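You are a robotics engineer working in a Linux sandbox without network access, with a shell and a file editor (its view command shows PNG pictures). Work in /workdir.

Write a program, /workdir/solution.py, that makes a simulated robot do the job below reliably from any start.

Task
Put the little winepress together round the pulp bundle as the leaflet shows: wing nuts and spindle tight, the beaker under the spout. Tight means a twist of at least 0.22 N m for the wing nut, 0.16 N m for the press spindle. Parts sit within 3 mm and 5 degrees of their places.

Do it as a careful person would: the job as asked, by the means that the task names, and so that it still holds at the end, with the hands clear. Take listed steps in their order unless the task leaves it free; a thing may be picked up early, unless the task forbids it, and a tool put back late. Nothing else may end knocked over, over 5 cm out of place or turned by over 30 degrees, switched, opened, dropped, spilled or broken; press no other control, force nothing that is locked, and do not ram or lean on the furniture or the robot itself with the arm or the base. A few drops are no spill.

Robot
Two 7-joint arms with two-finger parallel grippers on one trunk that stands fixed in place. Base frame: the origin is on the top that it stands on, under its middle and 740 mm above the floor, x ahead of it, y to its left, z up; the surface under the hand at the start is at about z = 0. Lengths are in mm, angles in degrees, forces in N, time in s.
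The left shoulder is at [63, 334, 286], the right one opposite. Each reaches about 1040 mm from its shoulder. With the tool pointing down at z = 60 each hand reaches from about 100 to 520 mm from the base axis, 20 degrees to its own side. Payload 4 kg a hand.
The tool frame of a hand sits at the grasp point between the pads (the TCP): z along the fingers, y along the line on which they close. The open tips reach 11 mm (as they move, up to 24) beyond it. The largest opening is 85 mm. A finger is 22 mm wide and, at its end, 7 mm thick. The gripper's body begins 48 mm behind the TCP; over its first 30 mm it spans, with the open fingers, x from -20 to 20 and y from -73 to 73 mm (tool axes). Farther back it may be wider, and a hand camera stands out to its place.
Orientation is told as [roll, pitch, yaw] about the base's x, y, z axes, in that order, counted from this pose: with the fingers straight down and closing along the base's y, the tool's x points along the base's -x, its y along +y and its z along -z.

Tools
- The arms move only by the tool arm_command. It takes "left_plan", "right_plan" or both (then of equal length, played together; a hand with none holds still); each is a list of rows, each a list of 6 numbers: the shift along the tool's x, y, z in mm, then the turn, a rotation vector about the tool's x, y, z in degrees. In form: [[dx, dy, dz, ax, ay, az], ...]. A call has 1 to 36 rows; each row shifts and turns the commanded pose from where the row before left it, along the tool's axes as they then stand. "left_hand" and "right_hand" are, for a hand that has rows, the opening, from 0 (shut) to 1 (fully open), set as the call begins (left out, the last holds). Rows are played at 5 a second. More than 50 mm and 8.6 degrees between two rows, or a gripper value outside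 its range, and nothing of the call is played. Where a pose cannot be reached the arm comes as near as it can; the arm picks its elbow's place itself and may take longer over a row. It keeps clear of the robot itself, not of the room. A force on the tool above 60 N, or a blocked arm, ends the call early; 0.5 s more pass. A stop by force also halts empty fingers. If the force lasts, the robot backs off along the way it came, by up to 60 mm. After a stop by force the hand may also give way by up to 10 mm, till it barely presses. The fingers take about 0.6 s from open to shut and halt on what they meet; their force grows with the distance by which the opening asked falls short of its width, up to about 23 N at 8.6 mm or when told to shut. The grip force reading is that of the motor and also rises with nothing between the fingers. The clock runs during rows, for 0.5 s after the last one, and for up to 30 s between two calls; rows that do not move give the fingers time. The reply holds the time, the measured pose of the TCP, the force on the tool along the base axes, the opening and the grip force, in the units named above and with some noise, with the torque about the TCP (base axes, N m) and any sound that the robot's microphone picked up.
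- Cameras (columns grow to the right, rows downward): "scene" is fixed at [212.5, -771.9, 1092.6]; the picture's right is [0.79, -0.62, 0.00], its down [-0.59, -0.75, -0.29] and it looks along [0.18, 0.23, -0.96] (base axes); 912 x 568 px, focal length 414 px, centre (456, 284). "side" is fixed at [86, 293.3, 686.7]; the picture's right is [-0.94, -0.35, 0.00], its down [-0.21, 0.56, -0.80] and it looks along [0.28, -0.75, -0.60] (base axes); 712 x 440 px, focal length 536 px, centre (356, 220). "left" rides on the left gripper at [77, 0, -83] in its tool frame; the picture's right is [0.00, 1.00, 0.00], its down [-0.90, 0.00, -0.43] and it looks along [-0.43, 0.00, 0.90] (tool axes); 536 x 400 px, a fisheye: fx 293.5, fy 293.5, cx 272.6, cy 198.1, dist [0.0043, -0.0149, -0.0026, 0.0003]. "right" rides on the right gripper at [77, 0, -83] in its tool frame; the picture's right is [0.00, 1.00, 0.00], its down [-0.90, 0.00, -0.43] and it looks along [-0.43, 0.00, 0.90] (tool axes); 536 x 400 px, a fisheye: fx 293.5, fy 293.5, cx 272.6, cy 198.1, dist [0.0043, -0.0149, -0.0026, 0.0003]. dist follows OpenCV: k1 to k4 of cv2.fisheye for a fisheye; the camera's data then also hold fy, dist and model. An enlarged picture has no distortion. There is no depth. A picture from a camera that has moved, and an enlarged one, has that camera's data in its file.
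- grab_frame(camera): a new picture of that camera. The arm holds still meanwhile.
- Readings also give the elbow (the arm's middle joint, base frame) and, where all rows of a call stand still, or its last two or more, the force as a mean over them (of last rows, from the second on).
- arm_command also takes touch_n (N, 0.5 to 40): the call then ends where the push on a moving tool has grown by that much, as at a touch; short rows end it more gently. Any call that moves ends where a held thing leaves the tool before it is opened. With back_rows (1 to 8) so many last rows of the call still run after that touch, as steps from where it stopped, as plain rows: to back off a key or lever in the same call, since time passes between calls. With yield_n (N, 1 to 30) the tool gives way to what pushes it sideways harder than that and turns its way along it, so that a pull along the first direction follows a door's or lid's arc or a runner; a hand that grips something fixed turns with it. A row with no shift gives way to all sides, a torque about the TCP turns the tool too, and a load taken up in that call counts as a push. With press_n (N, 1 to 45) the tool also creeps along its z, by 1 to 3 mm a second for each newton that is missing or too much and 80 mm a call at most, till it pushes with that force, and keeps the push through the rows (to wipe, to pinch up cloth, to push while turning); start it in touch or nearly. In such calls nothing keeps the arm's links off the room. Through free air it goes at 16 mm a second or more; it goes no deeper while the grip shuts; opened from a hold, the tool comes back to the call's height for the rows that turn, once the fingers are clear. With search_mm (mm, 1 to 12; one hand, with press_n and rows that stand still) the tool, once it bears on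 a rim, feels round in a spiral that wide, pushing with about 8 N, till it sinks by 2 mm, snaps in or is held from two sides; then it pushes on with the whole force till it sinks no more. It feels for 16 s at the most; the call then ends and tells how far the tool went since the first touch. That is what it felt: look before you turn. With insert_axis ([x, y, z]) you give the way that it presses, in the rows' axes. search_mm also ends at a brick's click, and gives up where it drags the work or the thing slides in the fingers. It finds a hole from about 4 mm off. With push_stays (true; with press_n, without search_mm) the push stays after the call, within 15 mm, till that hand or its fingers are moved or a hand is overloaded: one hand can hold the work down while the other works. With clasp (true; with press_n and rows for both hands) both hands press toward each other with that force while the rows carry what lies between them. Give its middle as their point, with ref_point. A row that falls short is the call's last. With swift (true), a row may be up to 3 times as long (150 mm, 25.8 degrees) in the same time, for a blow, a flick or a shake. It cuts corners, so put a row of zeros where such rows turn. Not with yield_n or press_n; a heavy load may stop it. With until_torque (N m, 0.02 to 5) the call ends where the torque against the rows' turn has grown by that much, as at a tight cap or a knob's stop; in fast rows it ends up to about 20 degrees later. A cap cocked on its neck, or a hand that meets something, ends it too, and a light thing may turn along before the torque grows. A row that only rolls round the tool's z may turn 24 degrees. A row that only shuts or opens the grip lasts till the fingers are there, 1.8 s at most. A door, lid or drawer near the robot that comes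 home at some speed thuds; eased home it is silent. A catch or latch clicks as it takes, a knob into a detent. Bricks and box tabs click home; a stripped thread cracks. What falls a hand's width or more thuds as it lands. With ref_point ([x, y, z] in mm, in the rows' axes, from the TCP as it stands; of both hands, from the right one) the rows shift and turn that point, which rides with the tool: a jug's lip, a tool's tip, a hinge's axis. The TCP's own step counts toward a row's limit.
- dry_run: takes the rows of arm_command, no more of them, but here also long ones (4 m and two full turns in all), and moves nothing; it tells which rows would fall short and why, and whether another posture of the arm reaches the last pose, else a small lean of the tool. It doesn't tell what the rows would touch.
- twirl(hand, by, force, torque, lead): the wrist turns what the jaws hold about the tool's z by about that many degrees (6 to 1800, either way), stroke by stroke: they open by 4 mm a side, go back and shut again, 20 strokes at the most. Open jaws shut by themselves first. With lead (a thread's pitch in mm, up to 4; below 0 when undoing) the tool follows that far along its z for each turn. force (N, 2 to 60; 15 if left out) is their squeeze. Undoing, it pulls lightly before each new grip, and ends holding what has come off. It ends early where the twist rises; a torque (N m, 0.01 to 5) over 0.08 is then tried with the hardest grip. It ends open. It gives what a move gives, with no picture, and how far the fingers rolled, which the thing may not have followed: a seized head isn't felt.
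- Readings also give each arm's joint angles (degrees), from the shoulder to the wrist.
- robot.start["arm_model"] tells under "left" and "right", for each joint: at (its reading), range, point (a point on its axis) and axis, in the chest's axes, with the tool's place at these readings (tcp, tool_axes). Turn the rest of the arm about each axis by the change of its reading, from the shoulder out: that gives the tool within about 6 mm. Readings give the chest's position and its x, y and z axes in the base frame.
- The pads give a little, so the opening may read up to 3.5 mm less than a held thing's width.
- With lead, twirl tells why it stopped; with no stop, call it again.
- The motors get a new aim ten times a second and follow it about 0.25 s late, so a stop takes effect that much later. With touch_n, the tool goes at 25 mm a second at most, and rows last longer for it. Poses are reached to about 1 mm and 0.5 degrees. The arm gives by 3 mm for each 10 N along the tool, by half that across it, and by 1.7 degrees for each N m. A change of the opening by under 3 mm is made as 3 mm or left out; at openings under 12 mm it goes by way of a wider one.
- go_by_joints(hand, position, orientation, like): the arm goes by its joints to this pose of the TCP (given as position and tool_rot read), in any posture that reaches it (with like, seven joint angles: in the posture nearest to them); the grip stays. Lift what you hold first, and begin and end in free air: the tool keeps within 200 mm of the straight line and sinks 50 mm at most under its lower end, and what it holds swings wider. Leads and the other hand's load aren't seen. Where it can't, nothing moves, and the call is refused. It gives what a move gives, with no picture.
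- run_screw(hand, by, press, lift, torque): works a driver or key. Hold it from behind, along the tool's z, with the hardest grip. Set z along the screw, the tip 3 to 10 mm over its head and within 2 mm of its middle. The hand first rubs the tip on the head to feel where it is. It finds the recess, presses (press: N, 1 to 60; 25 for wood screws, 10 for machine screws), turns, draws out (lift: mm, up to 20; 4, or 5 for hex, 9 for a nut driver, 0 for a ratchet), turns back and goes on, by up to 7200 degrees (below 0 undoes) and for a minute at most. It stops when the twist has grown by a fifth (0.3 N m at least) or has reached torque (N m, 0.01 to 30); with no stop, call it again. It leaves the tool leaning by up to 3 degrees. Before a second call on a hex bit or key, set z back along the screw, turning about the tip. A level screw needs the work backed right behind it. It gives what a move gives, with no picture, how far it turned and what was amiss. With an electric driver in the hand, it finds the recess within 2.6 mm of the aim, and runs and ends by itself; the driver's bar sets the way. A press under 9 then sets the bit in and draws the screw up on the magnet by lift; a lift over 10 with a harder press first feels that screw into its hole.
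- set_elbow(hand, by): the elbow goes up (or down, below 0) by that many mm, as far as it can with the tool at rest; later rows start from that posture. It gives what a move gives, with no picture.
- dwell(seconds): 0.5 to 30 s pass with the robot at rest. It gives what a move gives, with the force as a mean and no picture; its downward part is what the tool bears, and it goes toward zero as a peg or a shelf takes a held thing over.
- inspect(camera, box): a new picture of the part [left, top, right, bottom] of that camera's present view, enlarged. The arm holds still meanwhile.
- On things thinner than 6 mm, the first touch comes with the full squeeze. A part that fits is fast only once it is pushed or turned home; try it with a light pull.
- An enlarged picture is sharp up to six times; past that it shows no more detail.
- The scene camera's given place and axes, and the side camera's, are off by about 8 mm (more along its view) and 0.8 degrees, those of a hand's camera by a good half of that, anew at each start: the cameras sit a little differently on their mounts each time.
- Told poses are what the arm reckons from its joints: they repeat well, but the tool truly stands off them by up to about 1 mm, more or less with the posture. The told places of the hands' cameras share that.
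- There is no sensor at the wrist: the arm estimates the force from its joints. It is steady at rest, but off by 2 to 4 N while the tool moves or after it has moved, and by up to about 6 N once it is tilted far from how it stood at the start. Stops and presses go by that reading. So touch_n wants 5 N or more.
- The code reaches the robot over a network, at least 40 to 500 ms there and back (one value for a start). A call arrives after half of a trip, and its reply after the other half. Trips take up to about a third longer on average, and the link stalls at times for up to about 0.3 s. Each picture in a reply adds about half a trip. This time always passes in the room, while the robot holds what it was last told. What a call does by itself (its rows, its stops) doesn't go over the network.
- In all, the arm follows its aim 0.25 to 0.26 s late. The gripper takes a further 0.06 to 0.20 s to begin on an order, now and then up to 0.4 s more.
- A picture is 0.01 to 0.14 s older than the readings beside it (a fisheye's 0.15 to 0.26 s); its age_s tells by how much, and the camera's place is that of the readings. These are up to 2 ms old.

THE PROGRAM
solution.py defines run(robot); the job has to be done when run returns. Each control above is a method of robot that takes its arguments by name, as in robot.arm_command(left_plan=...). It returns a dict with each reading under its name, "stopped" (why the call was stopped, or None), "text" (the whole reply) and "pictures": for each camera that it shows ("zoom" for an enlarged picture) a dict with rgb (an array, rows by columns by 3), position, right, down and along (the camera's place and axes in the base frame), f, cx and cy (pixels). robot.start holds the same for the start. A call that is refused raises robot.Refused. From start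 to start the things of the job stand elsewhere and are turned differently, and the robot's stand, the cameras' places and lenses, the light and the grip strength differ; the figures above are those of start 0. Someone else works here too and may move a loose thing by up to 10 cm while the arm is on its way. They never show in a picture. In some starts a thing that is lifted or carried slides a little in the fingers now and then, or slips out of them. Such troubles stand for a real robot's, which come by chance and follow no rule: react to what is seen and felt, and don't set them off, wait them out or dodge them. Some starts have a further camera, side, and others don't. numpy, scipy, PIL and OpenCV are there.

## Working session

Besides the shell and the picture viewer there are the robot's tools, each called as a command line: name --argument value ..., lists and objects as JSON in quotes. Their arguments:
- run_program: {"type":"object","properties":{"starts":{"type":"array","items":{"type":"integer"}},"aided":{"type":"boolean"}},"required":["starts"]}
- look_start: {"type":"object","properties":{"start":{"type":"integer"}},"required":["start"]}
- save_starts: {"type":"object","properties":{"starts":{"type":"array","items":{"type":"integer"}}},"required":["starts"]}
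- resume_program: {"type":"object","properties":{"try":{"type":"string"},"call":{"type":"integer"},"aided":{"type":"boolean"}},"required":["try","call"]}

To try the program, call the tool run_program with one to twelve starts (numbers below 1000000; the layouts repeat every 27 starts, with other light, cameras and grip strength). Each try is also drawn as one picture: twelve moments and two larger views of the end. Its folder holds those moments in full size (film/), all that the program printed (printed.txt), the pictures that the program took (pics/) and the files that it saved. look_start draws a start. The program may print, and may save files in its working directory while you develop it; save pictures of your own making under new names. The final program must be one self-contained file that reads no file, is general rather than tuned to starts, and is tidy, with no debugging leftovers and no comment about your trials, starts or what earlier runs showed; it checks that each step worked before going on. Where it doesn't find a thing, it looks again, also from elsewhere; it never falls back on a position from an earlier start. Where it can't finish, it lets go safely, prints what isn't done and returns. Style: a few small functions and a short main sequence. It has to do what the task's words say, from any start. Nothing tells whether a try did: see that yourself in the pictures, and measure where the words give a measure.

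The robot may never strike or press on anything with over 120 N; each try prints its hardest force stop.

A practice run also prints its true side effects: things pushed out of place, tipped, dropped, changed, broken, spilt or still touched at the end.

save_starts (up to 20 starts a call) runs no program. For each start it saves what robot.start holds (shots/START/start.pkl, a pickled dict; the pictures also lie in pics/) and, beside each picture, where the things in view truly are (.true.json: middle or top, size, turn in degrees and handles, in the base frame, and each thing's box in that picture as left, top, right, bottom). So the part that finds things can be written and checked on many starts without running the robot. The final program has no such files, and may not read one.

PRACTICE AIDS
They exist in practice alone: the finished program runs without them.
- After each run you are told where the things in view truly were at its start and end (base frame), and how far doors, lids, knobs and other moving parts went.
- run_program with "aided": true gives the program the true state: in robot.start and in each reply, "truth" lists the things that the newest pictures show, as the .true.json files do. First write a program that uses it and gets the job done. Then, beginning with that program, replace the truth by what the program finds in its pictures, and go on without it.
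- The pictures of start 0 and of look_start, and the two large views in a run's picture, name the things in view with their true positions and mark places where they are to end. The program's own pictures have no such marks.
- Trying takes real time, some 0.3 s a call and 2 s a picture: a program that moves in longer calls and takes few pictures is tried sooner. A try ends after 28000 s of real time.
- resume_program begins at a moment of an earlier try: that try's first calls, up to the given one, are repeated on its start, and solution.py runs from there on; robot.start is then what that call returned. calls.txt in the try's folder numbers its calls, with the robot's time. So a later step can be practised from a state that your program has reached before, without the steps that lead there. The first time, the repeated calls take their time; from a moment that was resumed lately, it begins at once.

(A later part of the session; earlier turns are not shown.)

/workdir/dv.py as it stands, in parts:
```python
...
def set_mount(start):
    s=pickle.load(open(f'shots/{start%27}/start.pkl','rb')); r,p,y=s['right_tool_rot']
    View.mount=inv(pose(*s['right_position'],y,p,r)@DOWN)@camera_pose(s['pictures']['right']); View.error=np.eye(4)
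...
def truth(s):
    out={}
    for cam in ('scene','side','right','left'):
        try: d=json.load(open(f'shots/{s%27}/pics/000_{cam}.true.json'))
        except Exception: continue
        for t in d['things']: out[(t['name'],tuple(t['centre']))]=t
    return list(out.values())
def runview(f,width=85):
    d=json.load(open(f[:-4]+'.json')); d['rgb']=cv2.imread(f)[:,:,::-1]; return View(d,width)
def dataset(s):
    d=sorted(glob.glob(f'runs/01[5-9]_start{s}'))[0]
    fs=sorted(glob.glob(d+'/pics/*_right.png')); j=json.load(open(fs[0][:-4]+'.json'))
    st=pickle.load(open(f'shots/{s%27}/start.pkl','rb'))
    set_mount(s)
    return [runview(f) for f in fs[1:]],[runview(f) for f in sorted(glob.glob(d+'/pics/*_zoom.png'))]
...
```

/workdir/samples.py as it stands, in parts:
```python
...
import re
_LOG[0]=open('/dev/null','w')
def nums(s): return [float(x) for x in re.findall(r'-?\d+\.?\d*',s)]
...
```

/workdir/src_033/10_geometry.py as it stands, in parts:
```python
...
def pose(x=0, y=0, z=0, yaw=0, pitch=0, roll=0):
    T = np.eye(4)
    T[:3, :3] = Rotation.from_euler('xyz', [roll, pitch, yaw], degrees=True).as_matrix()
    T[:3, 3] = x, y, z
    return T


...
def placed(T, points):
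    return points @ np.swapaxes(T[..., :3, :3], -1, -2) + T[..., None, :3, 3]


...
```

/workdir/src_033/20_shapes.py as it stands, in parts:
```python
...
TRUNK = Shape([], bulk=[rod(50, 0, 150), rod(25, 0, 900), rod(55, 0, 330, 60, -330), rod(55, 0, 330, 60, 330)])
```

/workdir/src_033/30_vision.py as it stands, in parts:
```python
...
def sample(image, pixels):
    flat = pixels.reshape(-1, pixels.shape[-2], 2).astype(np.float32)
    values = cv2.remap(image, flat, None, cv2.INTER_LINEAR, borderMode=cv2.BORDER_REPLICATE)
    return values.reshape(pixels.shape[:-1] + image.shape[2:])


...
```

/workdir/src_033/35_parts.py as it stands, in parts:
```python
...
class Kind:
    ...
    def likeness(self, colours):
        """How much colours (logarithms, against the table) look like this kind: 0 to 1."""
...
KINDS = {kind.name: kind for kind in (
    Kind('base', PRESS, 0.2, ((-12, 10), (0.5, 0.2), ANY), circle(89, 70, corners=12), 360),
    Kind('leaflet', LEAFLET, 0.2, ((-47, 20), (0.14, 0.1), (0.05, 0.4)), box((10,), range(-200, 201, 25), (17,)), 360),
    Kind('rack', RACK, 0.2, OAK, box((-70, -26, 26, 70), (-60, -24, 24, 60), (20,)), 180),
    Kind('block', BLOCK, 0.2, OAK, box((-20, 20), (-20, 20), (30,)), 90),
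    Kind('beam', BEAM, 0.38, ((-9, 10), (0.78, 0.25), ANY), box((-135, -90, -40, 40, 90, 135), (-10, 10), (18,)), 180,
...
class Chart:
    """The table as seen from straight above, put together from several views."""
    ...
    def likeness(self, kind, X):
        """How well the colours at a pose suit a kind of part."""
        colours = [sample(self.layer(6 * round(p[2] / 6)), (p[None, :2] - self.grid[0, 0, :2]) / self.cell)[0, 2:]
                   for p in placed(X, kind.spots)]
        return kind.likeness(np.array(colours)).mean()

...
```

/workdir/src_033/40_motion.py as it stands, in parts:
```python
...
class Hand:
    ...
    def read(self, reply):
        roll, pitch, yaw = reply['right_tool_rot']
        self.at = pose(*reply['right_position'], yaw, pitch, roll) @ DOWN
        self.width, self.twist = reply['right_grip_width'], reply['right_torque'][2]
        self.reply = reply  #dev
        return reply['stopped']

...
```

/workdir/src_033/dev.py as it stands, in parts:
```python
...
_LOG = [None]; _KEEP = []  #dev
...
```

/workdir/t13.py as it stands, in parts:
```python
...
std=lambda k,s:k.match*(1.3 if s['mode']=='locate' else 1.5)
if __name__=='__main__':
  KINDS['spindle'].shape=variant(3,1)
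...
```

```bash
cd /workdir && cat src/10_geometry.py src/20_shapes.py src/40_motion.py src/55_grips.py
```

```text
"""Put the little winepress together with the right arm, guided by its hand camera.

Parts are found by matching their edges to pictures. Poses are 4 x 4 matrices; lengths are
in mm and angles in degrees. A part's origin is the middle of its underside.
"""
from collections import namedtuple
from contextlib import suppress
from functools import lru_cache, partial
from itertools import product

import cv2
import numpy as np
from scipy.optimize import least_squares
from scipy.spatial import ConvexHull
from scipy.spatial.transform import Rotation

norm = np.linalg.norm
inv = np.linalg.inv


class Failed(Exception):
    """A step did not work; the message says what went wrong."""


# ---------------------------------------------------------------- geometry

def pose(x=0, y=0, z=0, yaw=0, pitch=0, roll=0):
    T = np.eye(4)
    T[:3, :3] = Rotation.from_euler('xyz', [roll, pitch, yaw], degrees=True).as_matrix()
    T[:3, 3] = x, y, z
    return T


def step(rows):
    """The poses that rows of a shift and a rotation vector stand for."""
    rows = np.asarray(rows, float)
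    T = np.zeros(rows.shape[:-1] + (4, 4))
    turns = Rotation.from_rotvec(np.radians(rows[..., 3:]).reshape(-1, 3)).as_matrix()
    T[..., :3, :3] = turns.reshape(rows.shape[:-1] + (3, 3))
    T[..., :3, 3], T[..., 3, 3] = rows[..., :3], 1
    return T


def gap(A, B):
    """The shift and the rotation vector that lead from A to B, in the axes of A."""
    D = inv(A) @ B
    turn = Rotation.from_matrix(D[..., :3, :3]).as_rotvec()
    return np.concatenate([D[..., :3, 3], np.degrees(turn)], -1)


def placed(T, points):
    return points @ np.swapaxes(T[..., :3, :3], -1, -2) + T[..., None, :3, 3]


def raised(T, by):
    return pose(z=by) @ T


def spun(X, by):
    return np.array([X @ pose(yaw=yaw) for yaw in range(0, 360, by)])


def bearing(v):
    return np.degrees(np.arctan2(v[..., 1], v[..., 0]))


def tilt(T):
    return np.degrees(np.arccos(np.clip(T[..., 2, 2], -1, 1)))


DOWN = pose(pitch=180)


# ---------------------------------------------------------------- shapes

def circle(r, z, x=0, y=0, start=0, end=360, corners=48):
    a = np.radians(np.linspace(start, end, corners + 1))
    return np.column_stack([x + r * np.cos(a), y + r * np.sin(a), np.full_like(a, z)])


def rod(r, z0, z1, x=0, y=0):
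    return np.vstack([circle(r, z, x, y, corners=int(np.clip(r, 16, 32)))[1:] for z in (z0, z1)])


def box(xs, ys, zs):
    return np.array(list(product(xs, ys, zs)), float)


def wall(r0, r1, z0, z1):
    """A ring, as convex pieces."""
    return [np.vstack([circle(r, z, 0, 0, a, a + 30, 2) for r in (r0, r1) for z in (z0, z1)])
            for a in range(0, 360, 30)]


def dots(line, spacing, least=1):
    """Points spread along a line, each followed by the line's direction there."""
    line = np.asarray(line, float)
    pieces = np.diff(line, axis=0)
    lengths = norm(pieces, axis=1)
    ends = np.cumsum(lengths)
    count = max(least, round(ends[-1] / spacing))
    along = (np.arange(count) + 0.5) / count * ends[-1]
    i = np.searchsorted(ends, along)
    ways = pieces[i] / lengths[i, None]
    return np.hstack([line[i + 1] - ways * (ends[i] - along)[:, None], ways])


def creases(solid, *density):
    """Dots on the edges of a convex solid, each followed by the two planes that meet there."""
    hull = ConvexHull(solid)
    planes = hull.equations
    return np.array([[*dot, *planes[i], *planes[j]]
                     for i, near in enumerate(hull.neighbors) for k, j in enumerate(near)
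                     if j > i and planes[i, :3] @ planes[j, :3] < 0.9999
                     for dot in dots(solid[np.delete(hull.simplices[i], k)], *density)])


class Shape:
    """Convex solids whose outlines show, further lines that show, and solids that only add bulk."""

    def __init__(self, outlined, lines=(), bulk=(), spacing=3, least=1):
        self.solids = [*outlined, *bulk]
        self.creases = np.vstack([np.zeros((0, 14))] + [creases(solid, spacing, least) for solid in outlined])
        self.marks = np.vstack([np.zeros((0, 6))] + [dots(line, spacing) for line in lines])
        skin = np.vstack(self.solids + [creases(solid, 12)[:, :3] for solid in self.solids])
        self.skin = skin[np.unique(np.round(skin / 5), axis=0, return_index=True)[1]]
        faces = [np.unique(ConvexHull(solid).equations.round(3), axis=0) for solid in self.solids]
        self.faces = np.array([np.resize(f, (max(map(len, faces)), 4)) for f in faces])

    def outline(self, eye):
        """The points at which an eye may see an edge, and the edges' directions."""
        facing = self.creases[:, 6:].reshape(-1, 2, 4) @ [*eye, 1] > 0
        edges = np.vstack([self.marks, self.creases[facing[:, 0] != facing[:, 1], :6]])
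        return edges[:, :3], edges[:, 3:]

    def hides(self, points, eye, grown):
        """Which points are behind this shape as seen from eye, if it is grown by so much."""
        normals, offsets = self.faces[..., :3], self.faces[..., 3] - grown
        a, b = np.tensordot(points, normals, (1, 2)) + offsets, normals @ eye + offsets
        t = a / (a - b + 1e-9)
        enter, leave = np.where(a > 0, t, 0).max(2), np.where(b > 0, t, 1).min(2)
        return ((enter < leave) & ~((a > 0) & (b > 0)).any(2) & (b > 0).any(1)).any(1)


class Group:
    """Shapes that move as one, each with its pose in their common frame."""

    def __init__(self, members):
        self.members = members

    def outline(self, eye):
        pieces = [(X, *shape.outline(placed(inv(X), eye[None])[0])) for shape, X in self.members]
        return (np.vstack([placed(X, points) for X, points, _ in pieces]),
                np.vstack([ways @ X[:3, :3].T for X, _, ways in pieces]))

    def hides(self, points, eye, grown):
        return np.any([shape.hides(placed(inv(X), points), placed(inv(X), eye[None])[0], grown)
                       for shape, X in self.members], axis=0)


def finger_reach(width):
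    """How far the fingertips stand out beyond the TCP."""
    return 24.3 - 57 * (1 - np.cos(np.arcsin(width / 114 - 0.099)))


@lru_cache(None)
def gripper(width):
    tip, y = finger_reach(width), width / 2
    solids = [box((-20, 20), (-45, 45), (-106, -50)), box((-56, 0), (-19, 19), (-127, -83)),
              box((0, 78), (-45, 45), (-180, -140)), rod(44, -310, -104),
              np.vstack([box((89, 101), (-15, 15), (-90, -122)), box((30, 80), (-15, 15), (-104, -122))])]
    for s in (-1, 1):
        solids += [np.vstack([box((-11, 11), (s * y, s * (y + 7)), (tip,)),
                              box((-11, 11), (s * y, s * (y + 14)), (tip - 14, tip - 38))]),
                   np.vstack([box((-17, 17), (s * y, s * (y + 26)), (tip - 40,)),
                              box((-19, 19), (s * 5, s * (64 + width / 9)), (-60, -90))])]
    return Shape([], bulk=solids)


def finger_faces(width):
    """The sides of the fingers that face the hand camera."""
    corners = box((11,), width / 2 + np.array([1.1, 6.1]), finger_reach(width) - np.array([3.8, 37.5]))[[0, 1, 3, 2, 0]]
    return Shape([], [corners, corners * (1, -1, 1)], [box((-20, 20), (-45, 45), (-106, -50))], 1)


def press_shape():
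    posts = [rod(*sizes, x) for x in (-125, 125) for sizes in ((8, 46, 172), (4, 172, 202))]
    bulk = [rod(91.8, 50, 70), rod(72, 70, 76), box((-34, 34), (-147, -70), (0, 4)),
            box((-30, 30), (-88, -70), (4, 50)), box((-11, 11), (-108, -88), (53, 66)),
            box((-139, 139), (-17, 17), (18, 46))] + [box((x, x + 24), (-95, 95), (0, 34)) for x in (-137, 113)]
    lines = [circle(r, 70, start=-80, end=260) for r in (87.7, 91.8)]
    lines += [circle(r, 4, 0, -116, 150, 390) for r in (24.5, 27.8)]
    lines += [[(-34, -105, 4), (-34, -147, 4), (34, -147, 4), (34, -105, 4)]]
    for slot, (y, z, half) in product(SLOTS, ((-4.7, 18.3, 16), (4.6, 18.3, 16), (11.1, 20.6, 23))):
        lines.append(placed(slot, box((-half, half), (y,), (z,))))
    return Shape(posts, lines, bulk, 6)


def stave_shape():
    solid = np.vstack([box((-17, 17), (-3, 3), (2.5, 91.5)), box((-15.5, 15.5), (-4.5, 4.5), (2.5, 91.5)),
                       box((-14.5, 14.5), (-2.5, 2.5), (0, 94))])
    return Shape([solid], spacing=2.5, least=5)  # only the ends show a swing in its plane


def beam_shape():
    holes = [circle(r, 18, x) for r, x in ((7.6, 0), (14.5, 0), (4.5, -125), (4.5, 125))]
    corners = box((-141, 141), (-16.8, 16.8), (0, 18))
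    return Shape([corners], [corners[[1, 3, 7, 5, 1]]] + holes * 5)  # only the holes show a shift along it


def nut_shape():
    corners = (9, 3), (18.8, 5.5), (22.8, 14.5), (20.8, 22.5), (14.2, 22.7), (9, 13)
    wings = [np.array([(s * x, y, z) for x, z in corners for y in (-2.3, 2.3)]) for s in (-1, 1)]
    return Shape([rod(9.55, 0, 13), *wings], [circle(4.3, 0), circle(4.3, 13), circle(9.55, 13)], spacing=1.5)


def spindle_shape():
    bar = np.vstack([box((-x, x), (-y, y), (60.5 - z, 60.5 + z))
                     for x, y, z in ((27.6, 3.6, 4.6), (24.2, 6.6, 4.8), (23.5, 3.8, 8), (26.5, 5.6, 6.9))])
    pilot = np.vstack([rod(2.7, 0, 1), rod(5.2, 3.7, 21)])
    shape = Shape([bar, pilot, rod(6.7, 21, 49.5), rod(10.9, 49.5, 67.5)], spacing=1.5)
    tip = shape.creases[shape.creases[:, 2] < 4]
    shape.creases = np.vstack([shape.creases] + [tip] * 4)  # only the tip shows a swing about the handle
    return shape


def leaflet_shape():
    def across(*profile):
        return np.array([(x, y, z) for x, z in profile for y in (-210, 210)])

    slices = [across((x, 0), (x, 1.725 * x), (x + 25, 1.725 * (x + 25)), (x + 25, 0)) for x in range(0, 125, 25)]
    sheet = across((0, 0), (149, 257))[[3, 1, 0, 2]]
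    return Shape([], [sheet], slices + [across((125, 0), (125, 216), (149, 257), (240, 0))], 10)


SLOTS = [pose(yaw=40 * k - 160) @ pose(0, 59.5, 58) for k in range(9)]
STUDS = [pose(x, 0, 197.5) for x in (-125, 125)]
UNDER_SPOUT = pose(0, -116, 4)
PRESS, STAVE, BEAM, NUT, SPINDLE = press_shape(), stave_shape(), beam_shape(), nut_shape(), spindle_shape()
BUNDLE = Shape([np.vstack([rod(49.5, 9.5, 25), rod(47.5, 4, 31.5), rod(40, 0, 1)])], [circle(10.2, 55)] * 3,
               [rod(10.2, 32, 55)])
HOOP = Shape([], [circle(56.2, 19), circle(70.5, 19), circle(70.5, 0)],
             wall(56.2, 70.5, 16, 19) + wall(68, 70.5, 0, 16), 4)
FOLLOWER = Shape([rod(52, 0, 13), rod(20, 13, 42)], [circle(52, 13), circle(13, 45)])
BEAKER = Shape([np.vstack([rod(22.2, 0, 1), rod(24.8, 37, 38)])], [circle(24.8, 38), circle(22, 38)], spacing=2)
BLOCK = Shape([box((-27.7, 27.7), (-27.7, 27.7), (0, 30))], [circle(7.8, 30)])
RACK = Shape([box((-79, 79), (-65, 65), (0, 20))], spacing=5)
LEAFLET = leaflet_shape()
TRUNK = Shape([], bulk=[rod(50, 0, 150), rod(25, 0, 900), rod(55, 0, 330, 60, -330), rod(55, 0, 330, 60, 330)])


# ---------------------------------------------------------------- the arm

SHOULDER = np.array([60, -330, 286])
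UPPER_ARM, FOREARM, HAND = 421, 314, 310
MAP_CORNER, MAP_CELL, MAP_SIZE = np.array([-200, -1200]), 2, (900, 600)


def joints(T):
    """The joint angles (7 x ...) at which the arm reaches tool poses T with its elbow up."""
    def turn(a, b, axis):
        return np.arctan2((np.cross(a, b) * axis).sum(-1), (a * b).sum(-1))

    way = T[..., :3, 2]
    wrist = T[..., :3, 3] - HAND * way - SHOULDER
    span = norm(wrist, axis=-1)
    swing = np.arctan2(wrist[..., 1], wrist[..., 0])
    elbow = np.arccos(np.clip((span ** 2 - UPPER_ARM ** 2 - FOREARM ** 2) / (2 * UPPER_ARM * FOREARM), -1, 1))
    lift = np.arccos(wrist[..., 2] / span) - np.arctan2(FOREARM * np.sin(elbow), UPPER_ARM + FOREARM * np.cos(elbow))
    out = np.sin(lift + elbow)
    forearm = np.stack([out * np.cos(swing), out * np.sin(swing), np.cos(lift + elbow)], -1)
    across = np.stack([-np.sin(swing), np.cos(swing), 0 * swing], -1)
    hinge = np.cross(forearm, way)
    bend = np.arctan2(norm(hinge, axis=-1), (forearm * way).sum(-1))
    return np.degrees([swing, lift, 0 * swing, elbow, turn(across, hinge, -forearm), bend,
                       turn(hinge, -T[..., :3, 1], -way)])


def strain(T):
    """How awkward tool poses are for the arm: infinite out of reach, 0 in easy reach."""
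    swing, _, _, elbow, twist, bend, spin = joints(T)
    slack = np.array([(143.5 - elbow) / 10, (elbow - 10) / 25, (113 - bend) / 15, (bend - 12) / 15,
                      (150 - abs(twist)) / 50, (165 - abs(spin)) / 50, (150 - abs(swing)) / 30])
    return np.where(slack.min(0) > 0, (np.clip(1 - slack, 0, 1) ** 2).sum(0), np.inf)


def line(A, B, mm=45, degrees=8):
    """Poses after A on the straight way to B."""
    d = gap(A, B)
    count = int(max(norm(d[:3]) / mm, norm(d[3:]) / degrees)) + 1
    return A @ step(np.outer(np.arange(1, count + 1) / count, d))


def through(corners, mm):
    return np.concatenate([line(A, B, mm) for A, B in zip(corners, corners[1:])])


def way_out(T, aside, first, rise):
    """The corners of a way from T: up by first, to the side by the shift aside, and on up to rise."""
    return [T, raised(T, first), aside @ raised(T, first), aside @ raised(T, rise)]


def to_polar(T):
    """A tool pose as radius and bearing from the shoulder, height, lean about x and y, and yaw."""
    offset, axis = T[:3, 3] - SHOULDER, np.cross([0, 0, -1], T[:3, 2])
    lean = axis / (norm(axis) + 1e-9) * (180 - tilt(T))
    yaw = bearing((inv(step([0, 0, 0, *lean])) @ T @ DOWN)[:3, 0])
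    return np.array([norm(offset[:2]), bearing(offset), T[2, 3], lean[0], lean[1], yaw])


def from_polar(p):
    r, swing, z, lean_x, lean_y, yaw = np.transpose(p)
    x, y, o = SHOULDER[0] + r * np.cos(np.radians(swing)), SHOULDER[1] + r * np.sin(np.radians(swing)), 0 * r
    return step(np.stack([x, y, z, lean_x, lean_y, o], -1)) @ step(np.stack([o, o, o, o, o, yaw], -1)) @ DOWN


def overhead(p, height, lean):
    """Polar pose p lifted to height, with that share of its lean, and drawn into easy reach."""
    p = np.array([p[0], p[1], max(p[2], height), p[3] * lean, p[4] * lean, p[5]])
    radii = p[0] + np.array(sorted(range(-250, 251, 10), key=abs))
    elbows = joints(from_polar([[r, *p[1:]] for r in radii]))[3]
    p[0] = radii[np.argmax((elbows > 22) & (elbows < 141) & (radii > 130))]
    return p


def routes(A, B):
    """Ways from A to B: up, round the shoulder and down again."""
    a, b = to_polar(A), to_polar(B)
    for height, lean, wrap in product((0, 160, 230, 290, 350, 400), (1, 0), (0, 360, -360)):
        end = b + [0, 0, 0, 0, 0, wrap]
        if abs(end[5] - a[5]) > 400:
            continue
        corners, path = [a, overhead(a, height, lean), overhead(end, height, lean), end], [A[None]]
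        for p, q in zip(corners, corners[1:]):
            fine = from_polar(np.linspace(p, q, 9))
            d = gap(fine[:-1], fine[1:])
            count = int(np.ceil(8 * max(norm(d[:, :3], axis=1).max() / 45, norm(d[:, 3:], axis=1).max() / 8.2) - 0.01))
            path += [from_polar(np.linspace(p, q, count + 1))] * (count > 0)
        yield np.concatenate(path)


class Room:
    """How high things stand on the table, as a map with a close margin and one with a wide one."""

    def __init__(self, things):
        heights = np.zeros(MAP_SIZE, np.float32)
        solids = [placed(X, solid) for shape, X in things for solid in shape.solids]
        for solid in sorted(solids, key=lambda s: s[:, 2].max()):
            cells = np.round((solid[:, :2] - MAP_CORNER) / MAP_CELL).astype(np.int32)
            cv2.fillConvexPoly(heights, cv2.convexHull(cells), float(solid[:, 2].max()))
        self.close, self.wide = (cv2.dilate(heights, cv2.getStructuringElement(cv2.MORPH_ELLIPSE, (n, n))) + above
                                 for n, above in ((3, 1), (17, 14)))

    def height(self, points, wide=False):
        cells = np.round((points[..., :2] - MAP_CORNER) / MAP_CELL).astype(int)
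        cells = np.clip(cells, 0, np.array(MAP_SIZE[::-1]) - 1)
        return (self.wide if wide else self.close)[cells[..., 1], cells[..., 0]]

    def hits(self, T, points, wide=False):
        """Whether the points, carried to each of the poses T, would touch anything."""
        at = placed(T, points)
        return (at[..., 2] < self.height(at, wide)).any(-1)

    def cost(self, path, points):
        """The length of a path, with more for close passes; infinite if it is barred."""
        if np.isinf(strain(path[2:])).any() or (abs(np.diff(joints(path[2:])[[4, 6]])) > 60).any():
            return np.inf
        fine = (path[:-1, None] @ step(gap(path[:-1], path[1:])[:, None] * [[0], [1 / 3], [2 / 3]])).reshape(-1, 4, 4)
        clear_of_ends = np.minimum(*(norm(gap(end, fine), axis=1) for end in path[[0, -1]]))
        if self.hits(fine[clear_of_ends > 12], points).any():
            return np.inf
        return len(path) + 3 * self.hits(fine[clear_of_ends > 40], points, wide=True).sum()


class Hand:
    """The right hand: where it is, where it was sent, and its moves."""

    def __init__(self, robot):
        self.robot = robot
        self.read(robot.start)
        self.aim = self.at

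    def read(self, reply):
        roll, pitch, yaw = reply['right_tool_rot']
        self.at = pose(*reply['right_position'], yaw, pitch, roll) @ DOWN
        self.width, self.twist = reply['right_grip_width'], reply['right_torque'][2]
        self.reply = reply  #dev
        return reply['stopped']

    def rows(self, path):
        """The rows that lead through the poses of path, rounded as the arm takes them, and where they end."""
        rows, T = [], self.aim
        for goal in path:
            row = gap(T, goal)
            rows.append(row[:3].round(1).tolist() + row[3:].round(2).tolist())
            T = T @ step(rows[-1])
        return rows, T

    def play(self, path, width=None, **options):
        """Run through the poses of path. Returns why the move was stopped, or None."""
        if width is not None:
            options['right_hand'] = width / 85
        for first in range(0, len(path), 36):
            start, part = self.aim, path[first:first + 36]
            rows, end = self.rows(part)
            stopped = self.read(self.robot.arm_command(right_plan=rows, **options))
            self.aim = end
            trace(self, len(part), options)  #dev
            if stopped and 'measured one' not in stopped:
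                fine = np.concatenate([line(A, B, 0.2, 0.2) for A, B in zip([start, *part], part)])
                self.aim = fine[norm(gap(self.at, fine), axis=1).argmin()]
            if 'measured one' in (stopped or '') or norm(gap(self.aim, self.at)) > 9:
                self.aim = self.at
            if stopped:
                return stopped
        return None

    def move(self, goal, mm=45, wait=0, **options):
        """Go straight to goal, by mm in each row, and stay for wait rows."""
        return self.play([*line(self.aim, goal, mm), *[goal] * wait], **options)

    def roll(self, angle, pace, sink=0, wait=0, **options):
        """After wait rows, turn clockwise about the tool's axis by pace in each row, and sink along it."""
        shares = [0] * wait + [*np.linspace(0, 1, int(abs(angle) / pace) + 2)[1:]]
        return self.play([self.aim @ pose(z=sink * share, yaw=angle * share) for share in shares], **options)

    def toward(self, goal):
        """The aim that brings the hand to a goal near by, given how it now stands off its aim."""
        return self.aim @ inv(self.at) @ goal

    def grip(self, width):
        self.play([self.aim], width)
        return self.width

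    def feel(self):
        """Bear down on a rim and feel round for the hole."""
        self.play([self.aim], press_n=8, search_mm=6, insert_axis=(-self.aim[2, :3]).tolist())
        log('FEEL', self.reply['text'].split('\n')[-1], '|', self.reply['stopped'])  #dev
        self.aim = self.at

    def can_follow(self, path):
        every = len(path) // 36 + 1
        reply = self.robot.dry_run(right_plan=self.rows(path[::-1][::every][::-1])[0])
        if 'fall short' in reply['text']: log('  dry run:', reply['text'][:300])  #dev
        return 'fall short' not in reply['text']

    def go_by_joints(self, goal):
        """Go to goal, in free air, and end with the elbow up."""
        turn = Rotation.from_matrix((goal @ DOWN)[:3, :3]).as_euler('xyz', degrees=True)
        try:
            stopped = self.read(self.robot.go_by_joints(
                hand='right', position=goal[:3, 3].tolist(), orientation=turn.tolist(), like=joints(goal).tolist()))
        except self.robot.Refused as error:
            raise Failed(error)
        self.aim = self.at if stopped else goal
        trace(self, 0, 'joints')  #dev


# ---------------------------------------------------------------- choosing grips

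CLEARANCE = 13  # by so much the fingers open wider than a part, to take it and to let it go
HOVER = 55  # the hand looks at a part from this far above its grip
FREE_SPOTS = [placed(pose(*SHOULDER[:2], yaw=swing), np.array([[r, 0, 0]]))[0]
              for r in (400, 330, 470) for swing in (-45, -70, -20, 20, 45, 70)]

Grip = namedtuple('Grip', 'cost T width job seat')  # a tool pose, and the seat of the job that it is good for


class Job:
    """The poses in which a part may end; it is lowered into them from rise above.

    They ride with the press unless they are on_table. The part may be let go from drop above them,
    or where it stops within depth of them, and has to sit no more than within to their side.
    A loose part can be slid about there.
    """

    def __init__(self, seats, rise, depth, within=3, drop=0, loose=False, on_table=False):
        self.seats, self.rise, self.depth, self.within = np.array(seats), rise, depth, within
        self.drop, self.loose, self.on_table = drop, loose, on_table

    def frame(self, bench):
        return np.eye(4) if self.on_table else bench.base.X


def grips(kind, pinches, X):
    """The tool poses from which a part at X can be pinched, each with the width to expect."""
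    slender = np.ptp(kind.shape.skin, axis=0).argmax() == 2
    for frame, width, depth, most in pinches:
        C = X @ frame
        for side, lean in product((1, -1) if abs(C[2, 1]) < 0.45 else (), range(-most, most + 1, 5)):
            level = pose(*C[:3, 3], bearing(side * C[:3, 1]) - 90)
            sin, cos = abs(np.sin(np.radians(lean))), np.cos(np.radians(lean))
            x = min(0.15 * abs(lean), 11 - depth * sin)  # towards the lower corner of the leaning pad
            z = finger_reach(width) - (depth - (11 - x) * sin) / cos
            T = level @ pose(pitch=lean) @ DOWN @ pose(x * np.sign(lean), 0, -z)
            sight = (C - T @ View.mount)[:3, 3]
            if not slender or abs(sight @ X[:3, 2]) < 0.95 * norm(sight):  # seen end on, its tilt would not show
                yield T, width


def effort(T, room, width, aside, rise):
    """How awkward it is to work at tool poses T and to get away from them; infinite where it can't be done."""
    cost = strain(T) + 0.5 * strain(aside @ raised(T, rise)) + ((180 - tilt(T)) / 45) ** 2
    cost[tilt(T) < 112] = np.inf
    points, fine = np.vstack([gripper(round(w)).skin for w in (width, width + CLEARANCE)]), np.isfinite(cost)
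    tips, body, T = points[points[:, 2] > -12], points[points[:, 2] <= -12], T[fine]
    barred = (room.hits(raised(T, 8), tips) | room.hits(raised(T, -3), body)
              | room.hits(aside @ raised(T, HOVER - 3), gripper(85).skin))
    cost[fine] += np.where(barred, np.inf, room.hits(T, body[body[:, 2] < -45], wide=True))
    return cost


def easiest_seat(bench, job, hold, width, room):
    """The cost of the easiest seat of a job for a part that is held like that, and that seat."""
    goals = raised(job.frame(bench) @ job.seats, job.drop)
    costs = effort(goals @ inv(hold), room, width, bench.aside(goals[0]), job.rise)
    costs += abs(joints(goals @ inv(hold))[6]) / 300
    return costs.min(), job.seats[costs.argmin()]


def best_grip(bench, part, X, job, room):
    """The easiest grip that takes a part from X to a seat of the job; grips tried before count as harder."""
    kind, best = part.kind, Grip(np.inf, None, None, job, None)
    options = list(grips(kind, kind.pinches + kind.weak * job.on_table, X))
    for width in dict.fromkeys(width for _, width in options):
        T = np.array([T for T, w in options if w == width])
        cost = effort(T, room, width, bench.aside(X), HOVER) + norm(gap(bench.hand.aim, T)[:, 3:], axis=1) / 300
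        cost += sum(norm(gap(failed, T)[:, 3:], axis=1) < 12 for failed in part.tried)
        for i in np.argsort(cost):
            if cost[i] < best.cost:
                more, seat = easiest_seat(bench, job, inv(T[i]) @ X, width, room)
                best = min(best, Grip(cost[i] + more, T[i], width, job, seat), key=lambda grip: grip.cost)
        if best.cost < np.inf:
            break
    return best


def stops(bench, part, room):
    """Where a part can be set down to be gripped anew: first upright, then as it rests by itself."""
    def homes(*names):
        return [X for name in names for other in bench.all(name) for X in other.homes]

    def on_table(rest):
        spots = [part.centre] + [X[:3, 3] for X in homes('hoop', 'follower', 'beam')] + FREE_SPOTS
        poses = [pose(*spot[:2], 0, yaw) @ rest for spot in spots for yaw in range(0, 360, 30)]
        free = [X for X in poses if not room.hits(raised(X, 16), skin, wide=True)]
        return Job(free[:48], 25, 8, drop=2, on_table=True)

    skin = part.kind.shape.skin
    if part.kind.name == 'stave':
        pockets = [X for home in homes('stave') for X in spun(home, 180) if tilt(X) < 10]
        upright = Job([X for X in pockets if not room.hits(raised(X, 35), skin)], 35, 10, on_table=True)
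    elif part.kind.name == 'spindle':
        upright = Job(spun(bench.all('block')[0].X @ IN_BLOCK[0], 30), 45, 14, on_table=True)
    else:
        upright = on_table(pose())
    return [stop for stop in (upright, on_table(next(part.kind.stances()))) if len(stop.seats)]


def plan(bench, part, job):
    """The grip for the job itself, or else for a stop on the way to it; None if there is neither."""
    room = Room(bench.things(part))
    grip = best_grip(bench, part, part.X, job, room)
    for stop in stops(bench, part, room) if grip.T is None else ():
        costs = np.min([[best_grip(bench, part, X, onward, room).cost + 5 * (onward is not job) for X in stop.seats]
                        for onward in {job, grip.job}], axis=0)
        if np.isfinite(costs).any():
            stop.seats = stop.seats[costs < costs.min() + 0.7]
            grip = best_grip(bench, part, part.X, stop, room)
        if grip.T is not None:
            break
    log('grip', part.kind.name, 'direct' if grip.job is job else 'stop', round(grip.cost, 2), None if grip.T is None else show(grip.T @ DOWN), grip.width)  #dev
    return None if grip.T is None else grip
```

```bash
cd /workdir && grep -h "mont(" *.py | cut -c1-200 | head; ls __pycache__; cat fits.py
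```

```text
mont('my/a.png',[np.dstack([im]*3)]+out,2,600)
        mont(out,ims[:cols*2] if len(ims)>cols*2 else ims,cols)
mont('my/m1.png',ims,3,480)
mont('my/m1.png',ims,3,536)
solution.cpython-313.pyc
# fits.py run pattern count [skip] : montage of the fit pictures logged after the first line matching pattern
import sys,re,cv2,numpy as np
run,pat,n=sys.argv[1],sys.argv[2],int(sys.argv[3]); skip=int(sys.argv[4]) if len(sys.argv)>4 else 0
size=int(sys.argv[5]) if len(sys.argv)>5 else 400
L=open(f'runs/{run}/log.txt').read().split('\n'); i=next(i for i,l in enumerate(L) if re.search(pat,l))
ims=[]
for k in range(i,len(L)):
    m=re.search(r'-> (fit\d+)',L[k])
    if m:
        im=cv2.imread(f'runs/{run}/{m[1]}.jpg'); h,w=im.shape[:2]; s=size/max(h,w); im=cv2.resize(im,None,fx=s,fy=s,interpolation=cv2.INTER_AREA)
        c=np.zeros((size,size,3),np.uint8); c[:im.shape[0],:im.shape[1]]=im[:size,:size]
        cv2.putText(c,m[1][3:]+' '+' '.join(L[k-1].split()[:3]),(3,16),0,.5,(0,255,255),1,cv2.LINE_AA); ims.append(c)
ims=ims[skip:skip+n]; cols=min(4,len(ims)); ims+=[0*ims[0]]*(-len(ims)%cols)
cv2.imwrite('my/m.png',np.vstack([np.hstack(ims[k:k+cols]) for k in range(0,len(ims),cols)]))
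```

```bash
cd /workdir && cat > mont.py <<'EOF'
import sys, cv2, numpy as np
def mont(out, ims, cols, w=400):
    cs = []
    for im in ims:
        s = w / im.shape[1]; cs.append(cv2.resize(im, None, fx=s, fy=s, interpolation=cv2.INTER_AREA if s < 1 else cv2.INTER_CUBIC)[:, :w])
    h = max(c.shape[0] for c in cs); cs = [np.pad(c, ((0, h - c.shape[0]), (0, w - c.shape[1]), (0, 0))) for c in cs]
    cs += [0 * cs[0]] * (-len(cs) % cols)
    cv2.imwrite(out, np.vstack([np.hstack(cs[i:i + cols]) for i in range(0, len(cs), cols)]))
if __name__ == '__main__':
    ims = []
    for f in sys.argv[3:]:
        im = cv2.imread(f); cv2.putText(im, f[-22:], (4, 14), 0, 0.45, (255, 255, 0), 1); ims.append(im)
    mont('my/m.png', ims, int(sys.argv[2]), int(sys.argv[1]))
EOF
cat > t9.py <<'EOF'
exec(open('dv.py').read())
import sys
_LOG[0]=open('/dev/null','w')
def first_views(d,k=0):
    set_mount(int(d.split('start')[1]))
    return [runview(f) for f in sorted(glob.glob(d+'/pics/*_right.png'))[1+k:7+k]]
def chartim(c,txt=''):
    im=np.clip((np.exp(c.layer(0)[...,2:]+c.table)-25),0,255).astype(np.uint8)[:,:,::-1].copy()
    cv2.drawContours(im,cv2.findContours(c.top.astype(np.uint8),0,1)[0],-1,(0,255,0),2)
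    im=np.ascontiguousarray(im.transpose(1,0,2)[::-1,::-1]); cv2.putText(im,txt,(3,25),0,.9,(0,255,255),2); return im
if __name__=='__main__':
    ims=[]
    for d in sorted(sum((glob.glob('runs/'+p) for p in sys.argv[1:]),[])):
        ims.append(chartim(Chart(first_views(d),[(TRUNK,np.eye(4))]),d[-2:]))
    mont('my/m.png',ims,5 if len(ims)>6 else 3,290 if len(ims)>6 else 464)
EOF
python3 t9.py '026_*' '030_*' '031_*' '033_*'
```

```text
(no output)
```

View /workdir/my/m.png

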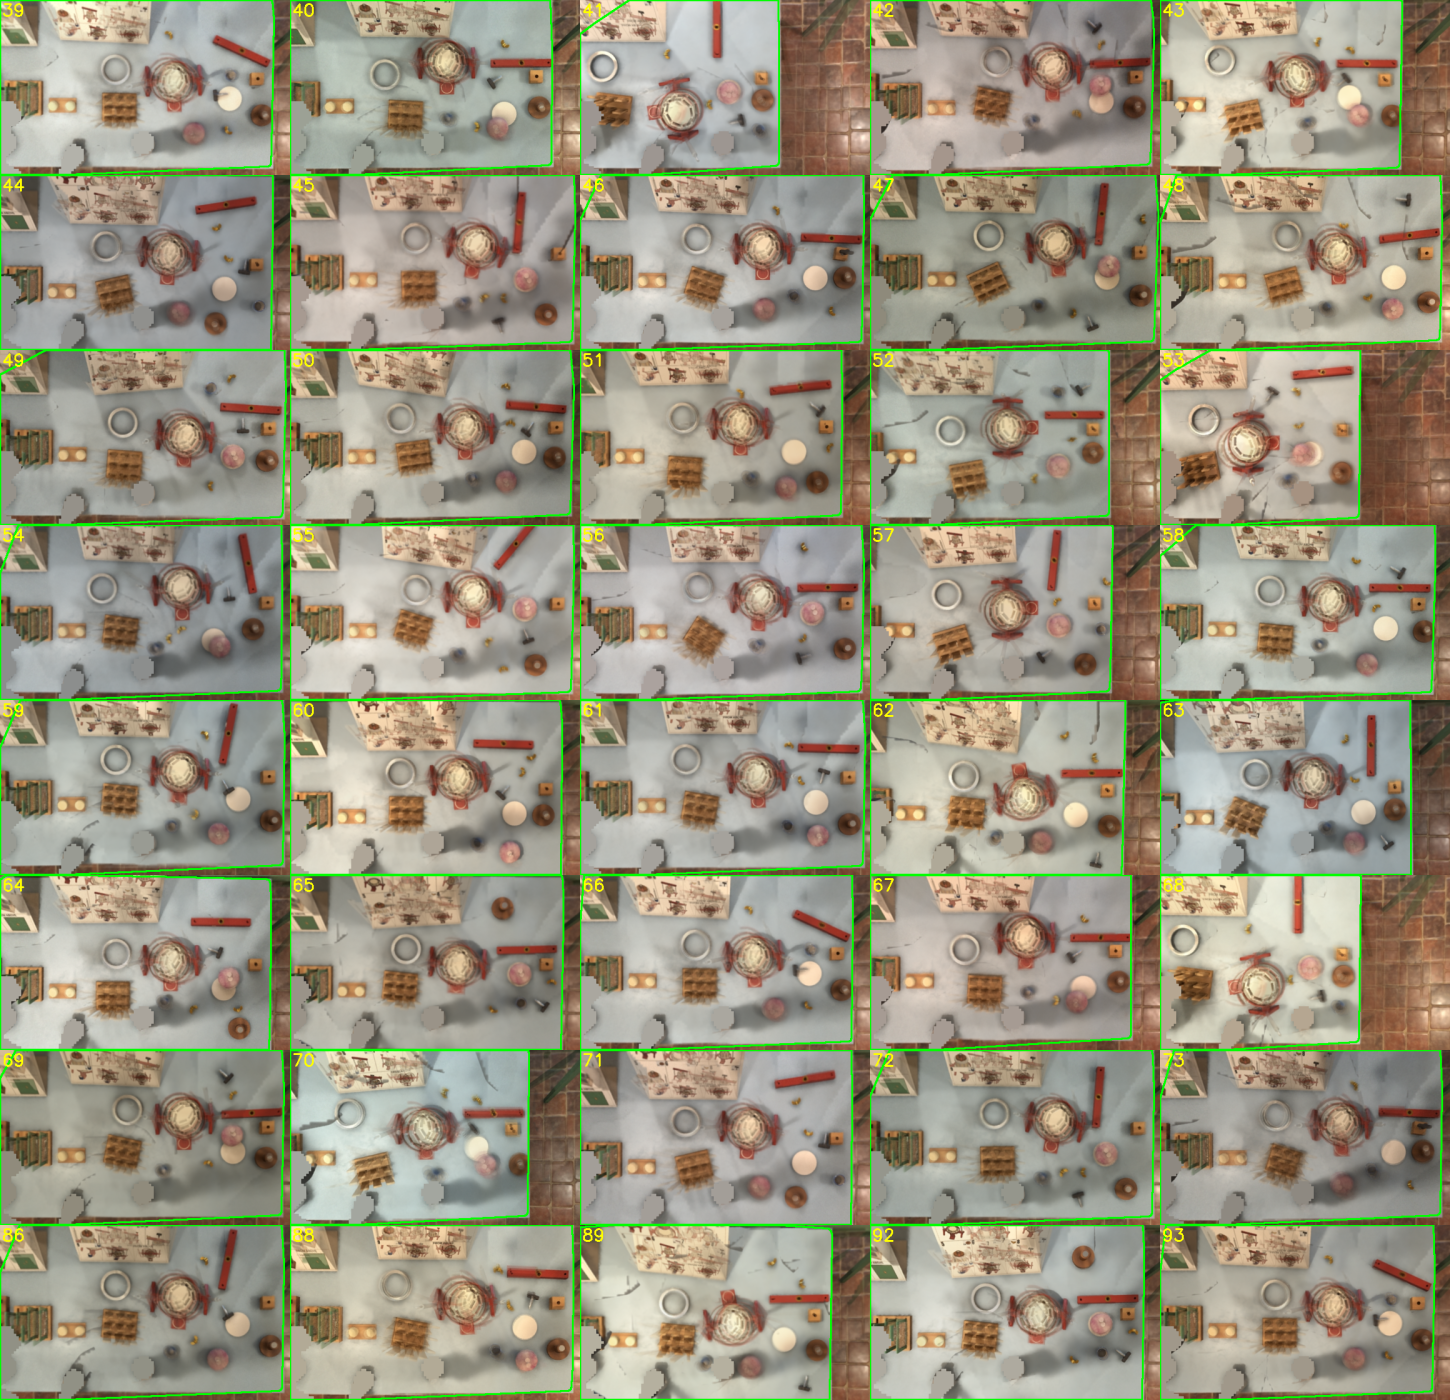

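```bash
cd /workdir && cat > t10.py <<'EOF'
exec(open('t9.py').read().split("if __name__")[0])
for d in ('runs/033_start68','runs/026_start41','runs/030_start53','runs/033_start70','runs/033_start69'):
    c=Chart(first_views(d),[(TRUNK,np.eye(4))]); L=c.layer(0)[...,2:]
    inner=L[160:-100,40:-70].reshape(-1,3)
    bare=np.ptp(L,axis=2)<0.18
    print(d,c.table.round(2).tolist(),'inner',np.median(inner,0).round(2).tolist(),'bare',np.median(L[bare&(c.top>0)],0).round(2).tolist())
    st=[t for t in truth(int(d.split('start')[1])) if t['name']=='oak stave']
    m=np.mean([t['centre'] for t in st],0); X=pose(*m[:2],0,st[0]['yaw'])
    col=np.array([sample(c.layer(18),(p[None,:2]-c.grid[0,0,:2])/3)[0,2:] for p in placed(X,KINDS['rack'].spots)])
    r,g,b=col.T; print('  rack',c.likeness(KINDS['rack'],X),np.degrees(np.arctan2(b-g,r-g)).round(),np.hypot(r-g,b-g).round(2).tolist())
EOF
python3 t10.py
```

```text
runs/033_start68 [5.329999923706055, 5.25, 5.139999866485596] inner [0.10000000149011612, 0.14000000059604645, 0.1599999964237213] bare [0.11999999731779099, 0.17000000178813934, 0.18000000715255737]
  rack 0.8006565 [  0.   0. -59. -55. -53. -53. -54. -53. -52. -51. -52. -54. -51. -46. -49. -54.] [0.0, 0.0, 0.4099999964237213, 0.44999998807907104, 0.4300000071525574, 0.44999998807907104, 0.4699999988079071, 0.44999998807907104, 0.38999998569488525, 0.4399999976158142, 0.4399999976158142, 0.44999998807907104, 0.36000001430511475, 0.38999998569488525, 0.3799999952316284, 0.4699999988079071]
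runs/026_start41 [5.210000038146973, 5.170000076293945, 5.139999866485596] inner [0.10000000149011612, 0.11999999731779099, 0.12999999523162842] bare [0.12999999523162842, 0.1899999976158142, 0.20000000298023224]
  rack 0.82503104 [  0.   0. -54. -54. -51. -53. -54. -53. -52. -54. -53. -52. -51. -47. -49. -53.] [0.0, 0.0, 0.4300000071525574, 0.4699999988079071, 0.44999998807907104, 0.46000000834465027, 0.49000000953674316, 0.49000000953674316, 0.41999998688697815, 0.46000000834465027, 0.46000000834465027, 0.49000000953674316, 0.4099999964237213, 0.38999998569488525, 0.4000000059604645, 0.5]
runs/030_start53 [5.260000228881836, 5.150000095367432, 5.039999961853027] inner [0.10000000149011612, 0.1599999964237213, 0.18000000715255737] bare [0.11999999731779099, 0.18000000715255737, 0.20000000298023224]
  rack 0.8539289 [-49. -53.   0. -54. -52. -54. -56. -52. -50. -51. -53. -52. -51. -44. -48. -51.] [0.3799999952316284, 0.46000000834465027, 0.0, 0.44999998807907104, 0.4000000059604645, 0.46000000834465027, 0.4000000059604645, 0.47999998927116394, 0.36000001430511475, 0.4099999964237213, 0.44999998807907104, 0.44999998807907104, 0.3499999940395355, 0.3499999940395355, 0.36000001430511475, 0.4000000059604645]
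runs/033_start70 [5.239999771118164, 5.260000228881836, 5.21999979019165] inner [0.05999999865889549, 0.05999999865889549, 0.05999999865889549] bare [0.05999999865889549, 0.10000000149011612, 0.10999999940395355]
  rack 0.7322074 [-53. -51. -56. -59. -50. -49. -51. -53. -49. -49. -51. -50. -51. -52. -54. -51.] [0.4699999988079071, 0.46000000834465027, 0.3100000023841858, 0.07999999821186066, 0.4000000059604645, 0.4699999988079071, 0.38999998569488525, 0.10000000149011612, 0.3799999952316284, 0.4399999976158142, 0.38999998569488525, 0.12999999523162842, 0.4300000071525574, 0.4300000071525574, 0.4099999964237213, 0.14000000059604645]
runs/033_start69 [5.130000114440918, 5.099999904632568, 5.010000228881836] inner [0.03999999910593033, 0.03999999910593033, 0.03999999910593033] bare [0.0, 0.019999999552965164, 0.03999999910593033]
  rack 0.8857629 [-47. -52. -51. -49. -49. -47. -49. -51. -49. -48. -49. -48. -48. -45. -45. -49.] [0.3799999952316284, 0.4300000071525574, 0.4099999964237213, 0.3799999952316284, 0.3700000047683716, 0.4300000071525574, 0.4000000059604645, 0.4099999964237213, 0.36000001430511475, 0.4000000059604645, 0.4000000059604645, 0.38999998569488525, 0.30000001192092896, 0.3799999952316284, 0.3799999952316284, 0.4300000071525574]
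```

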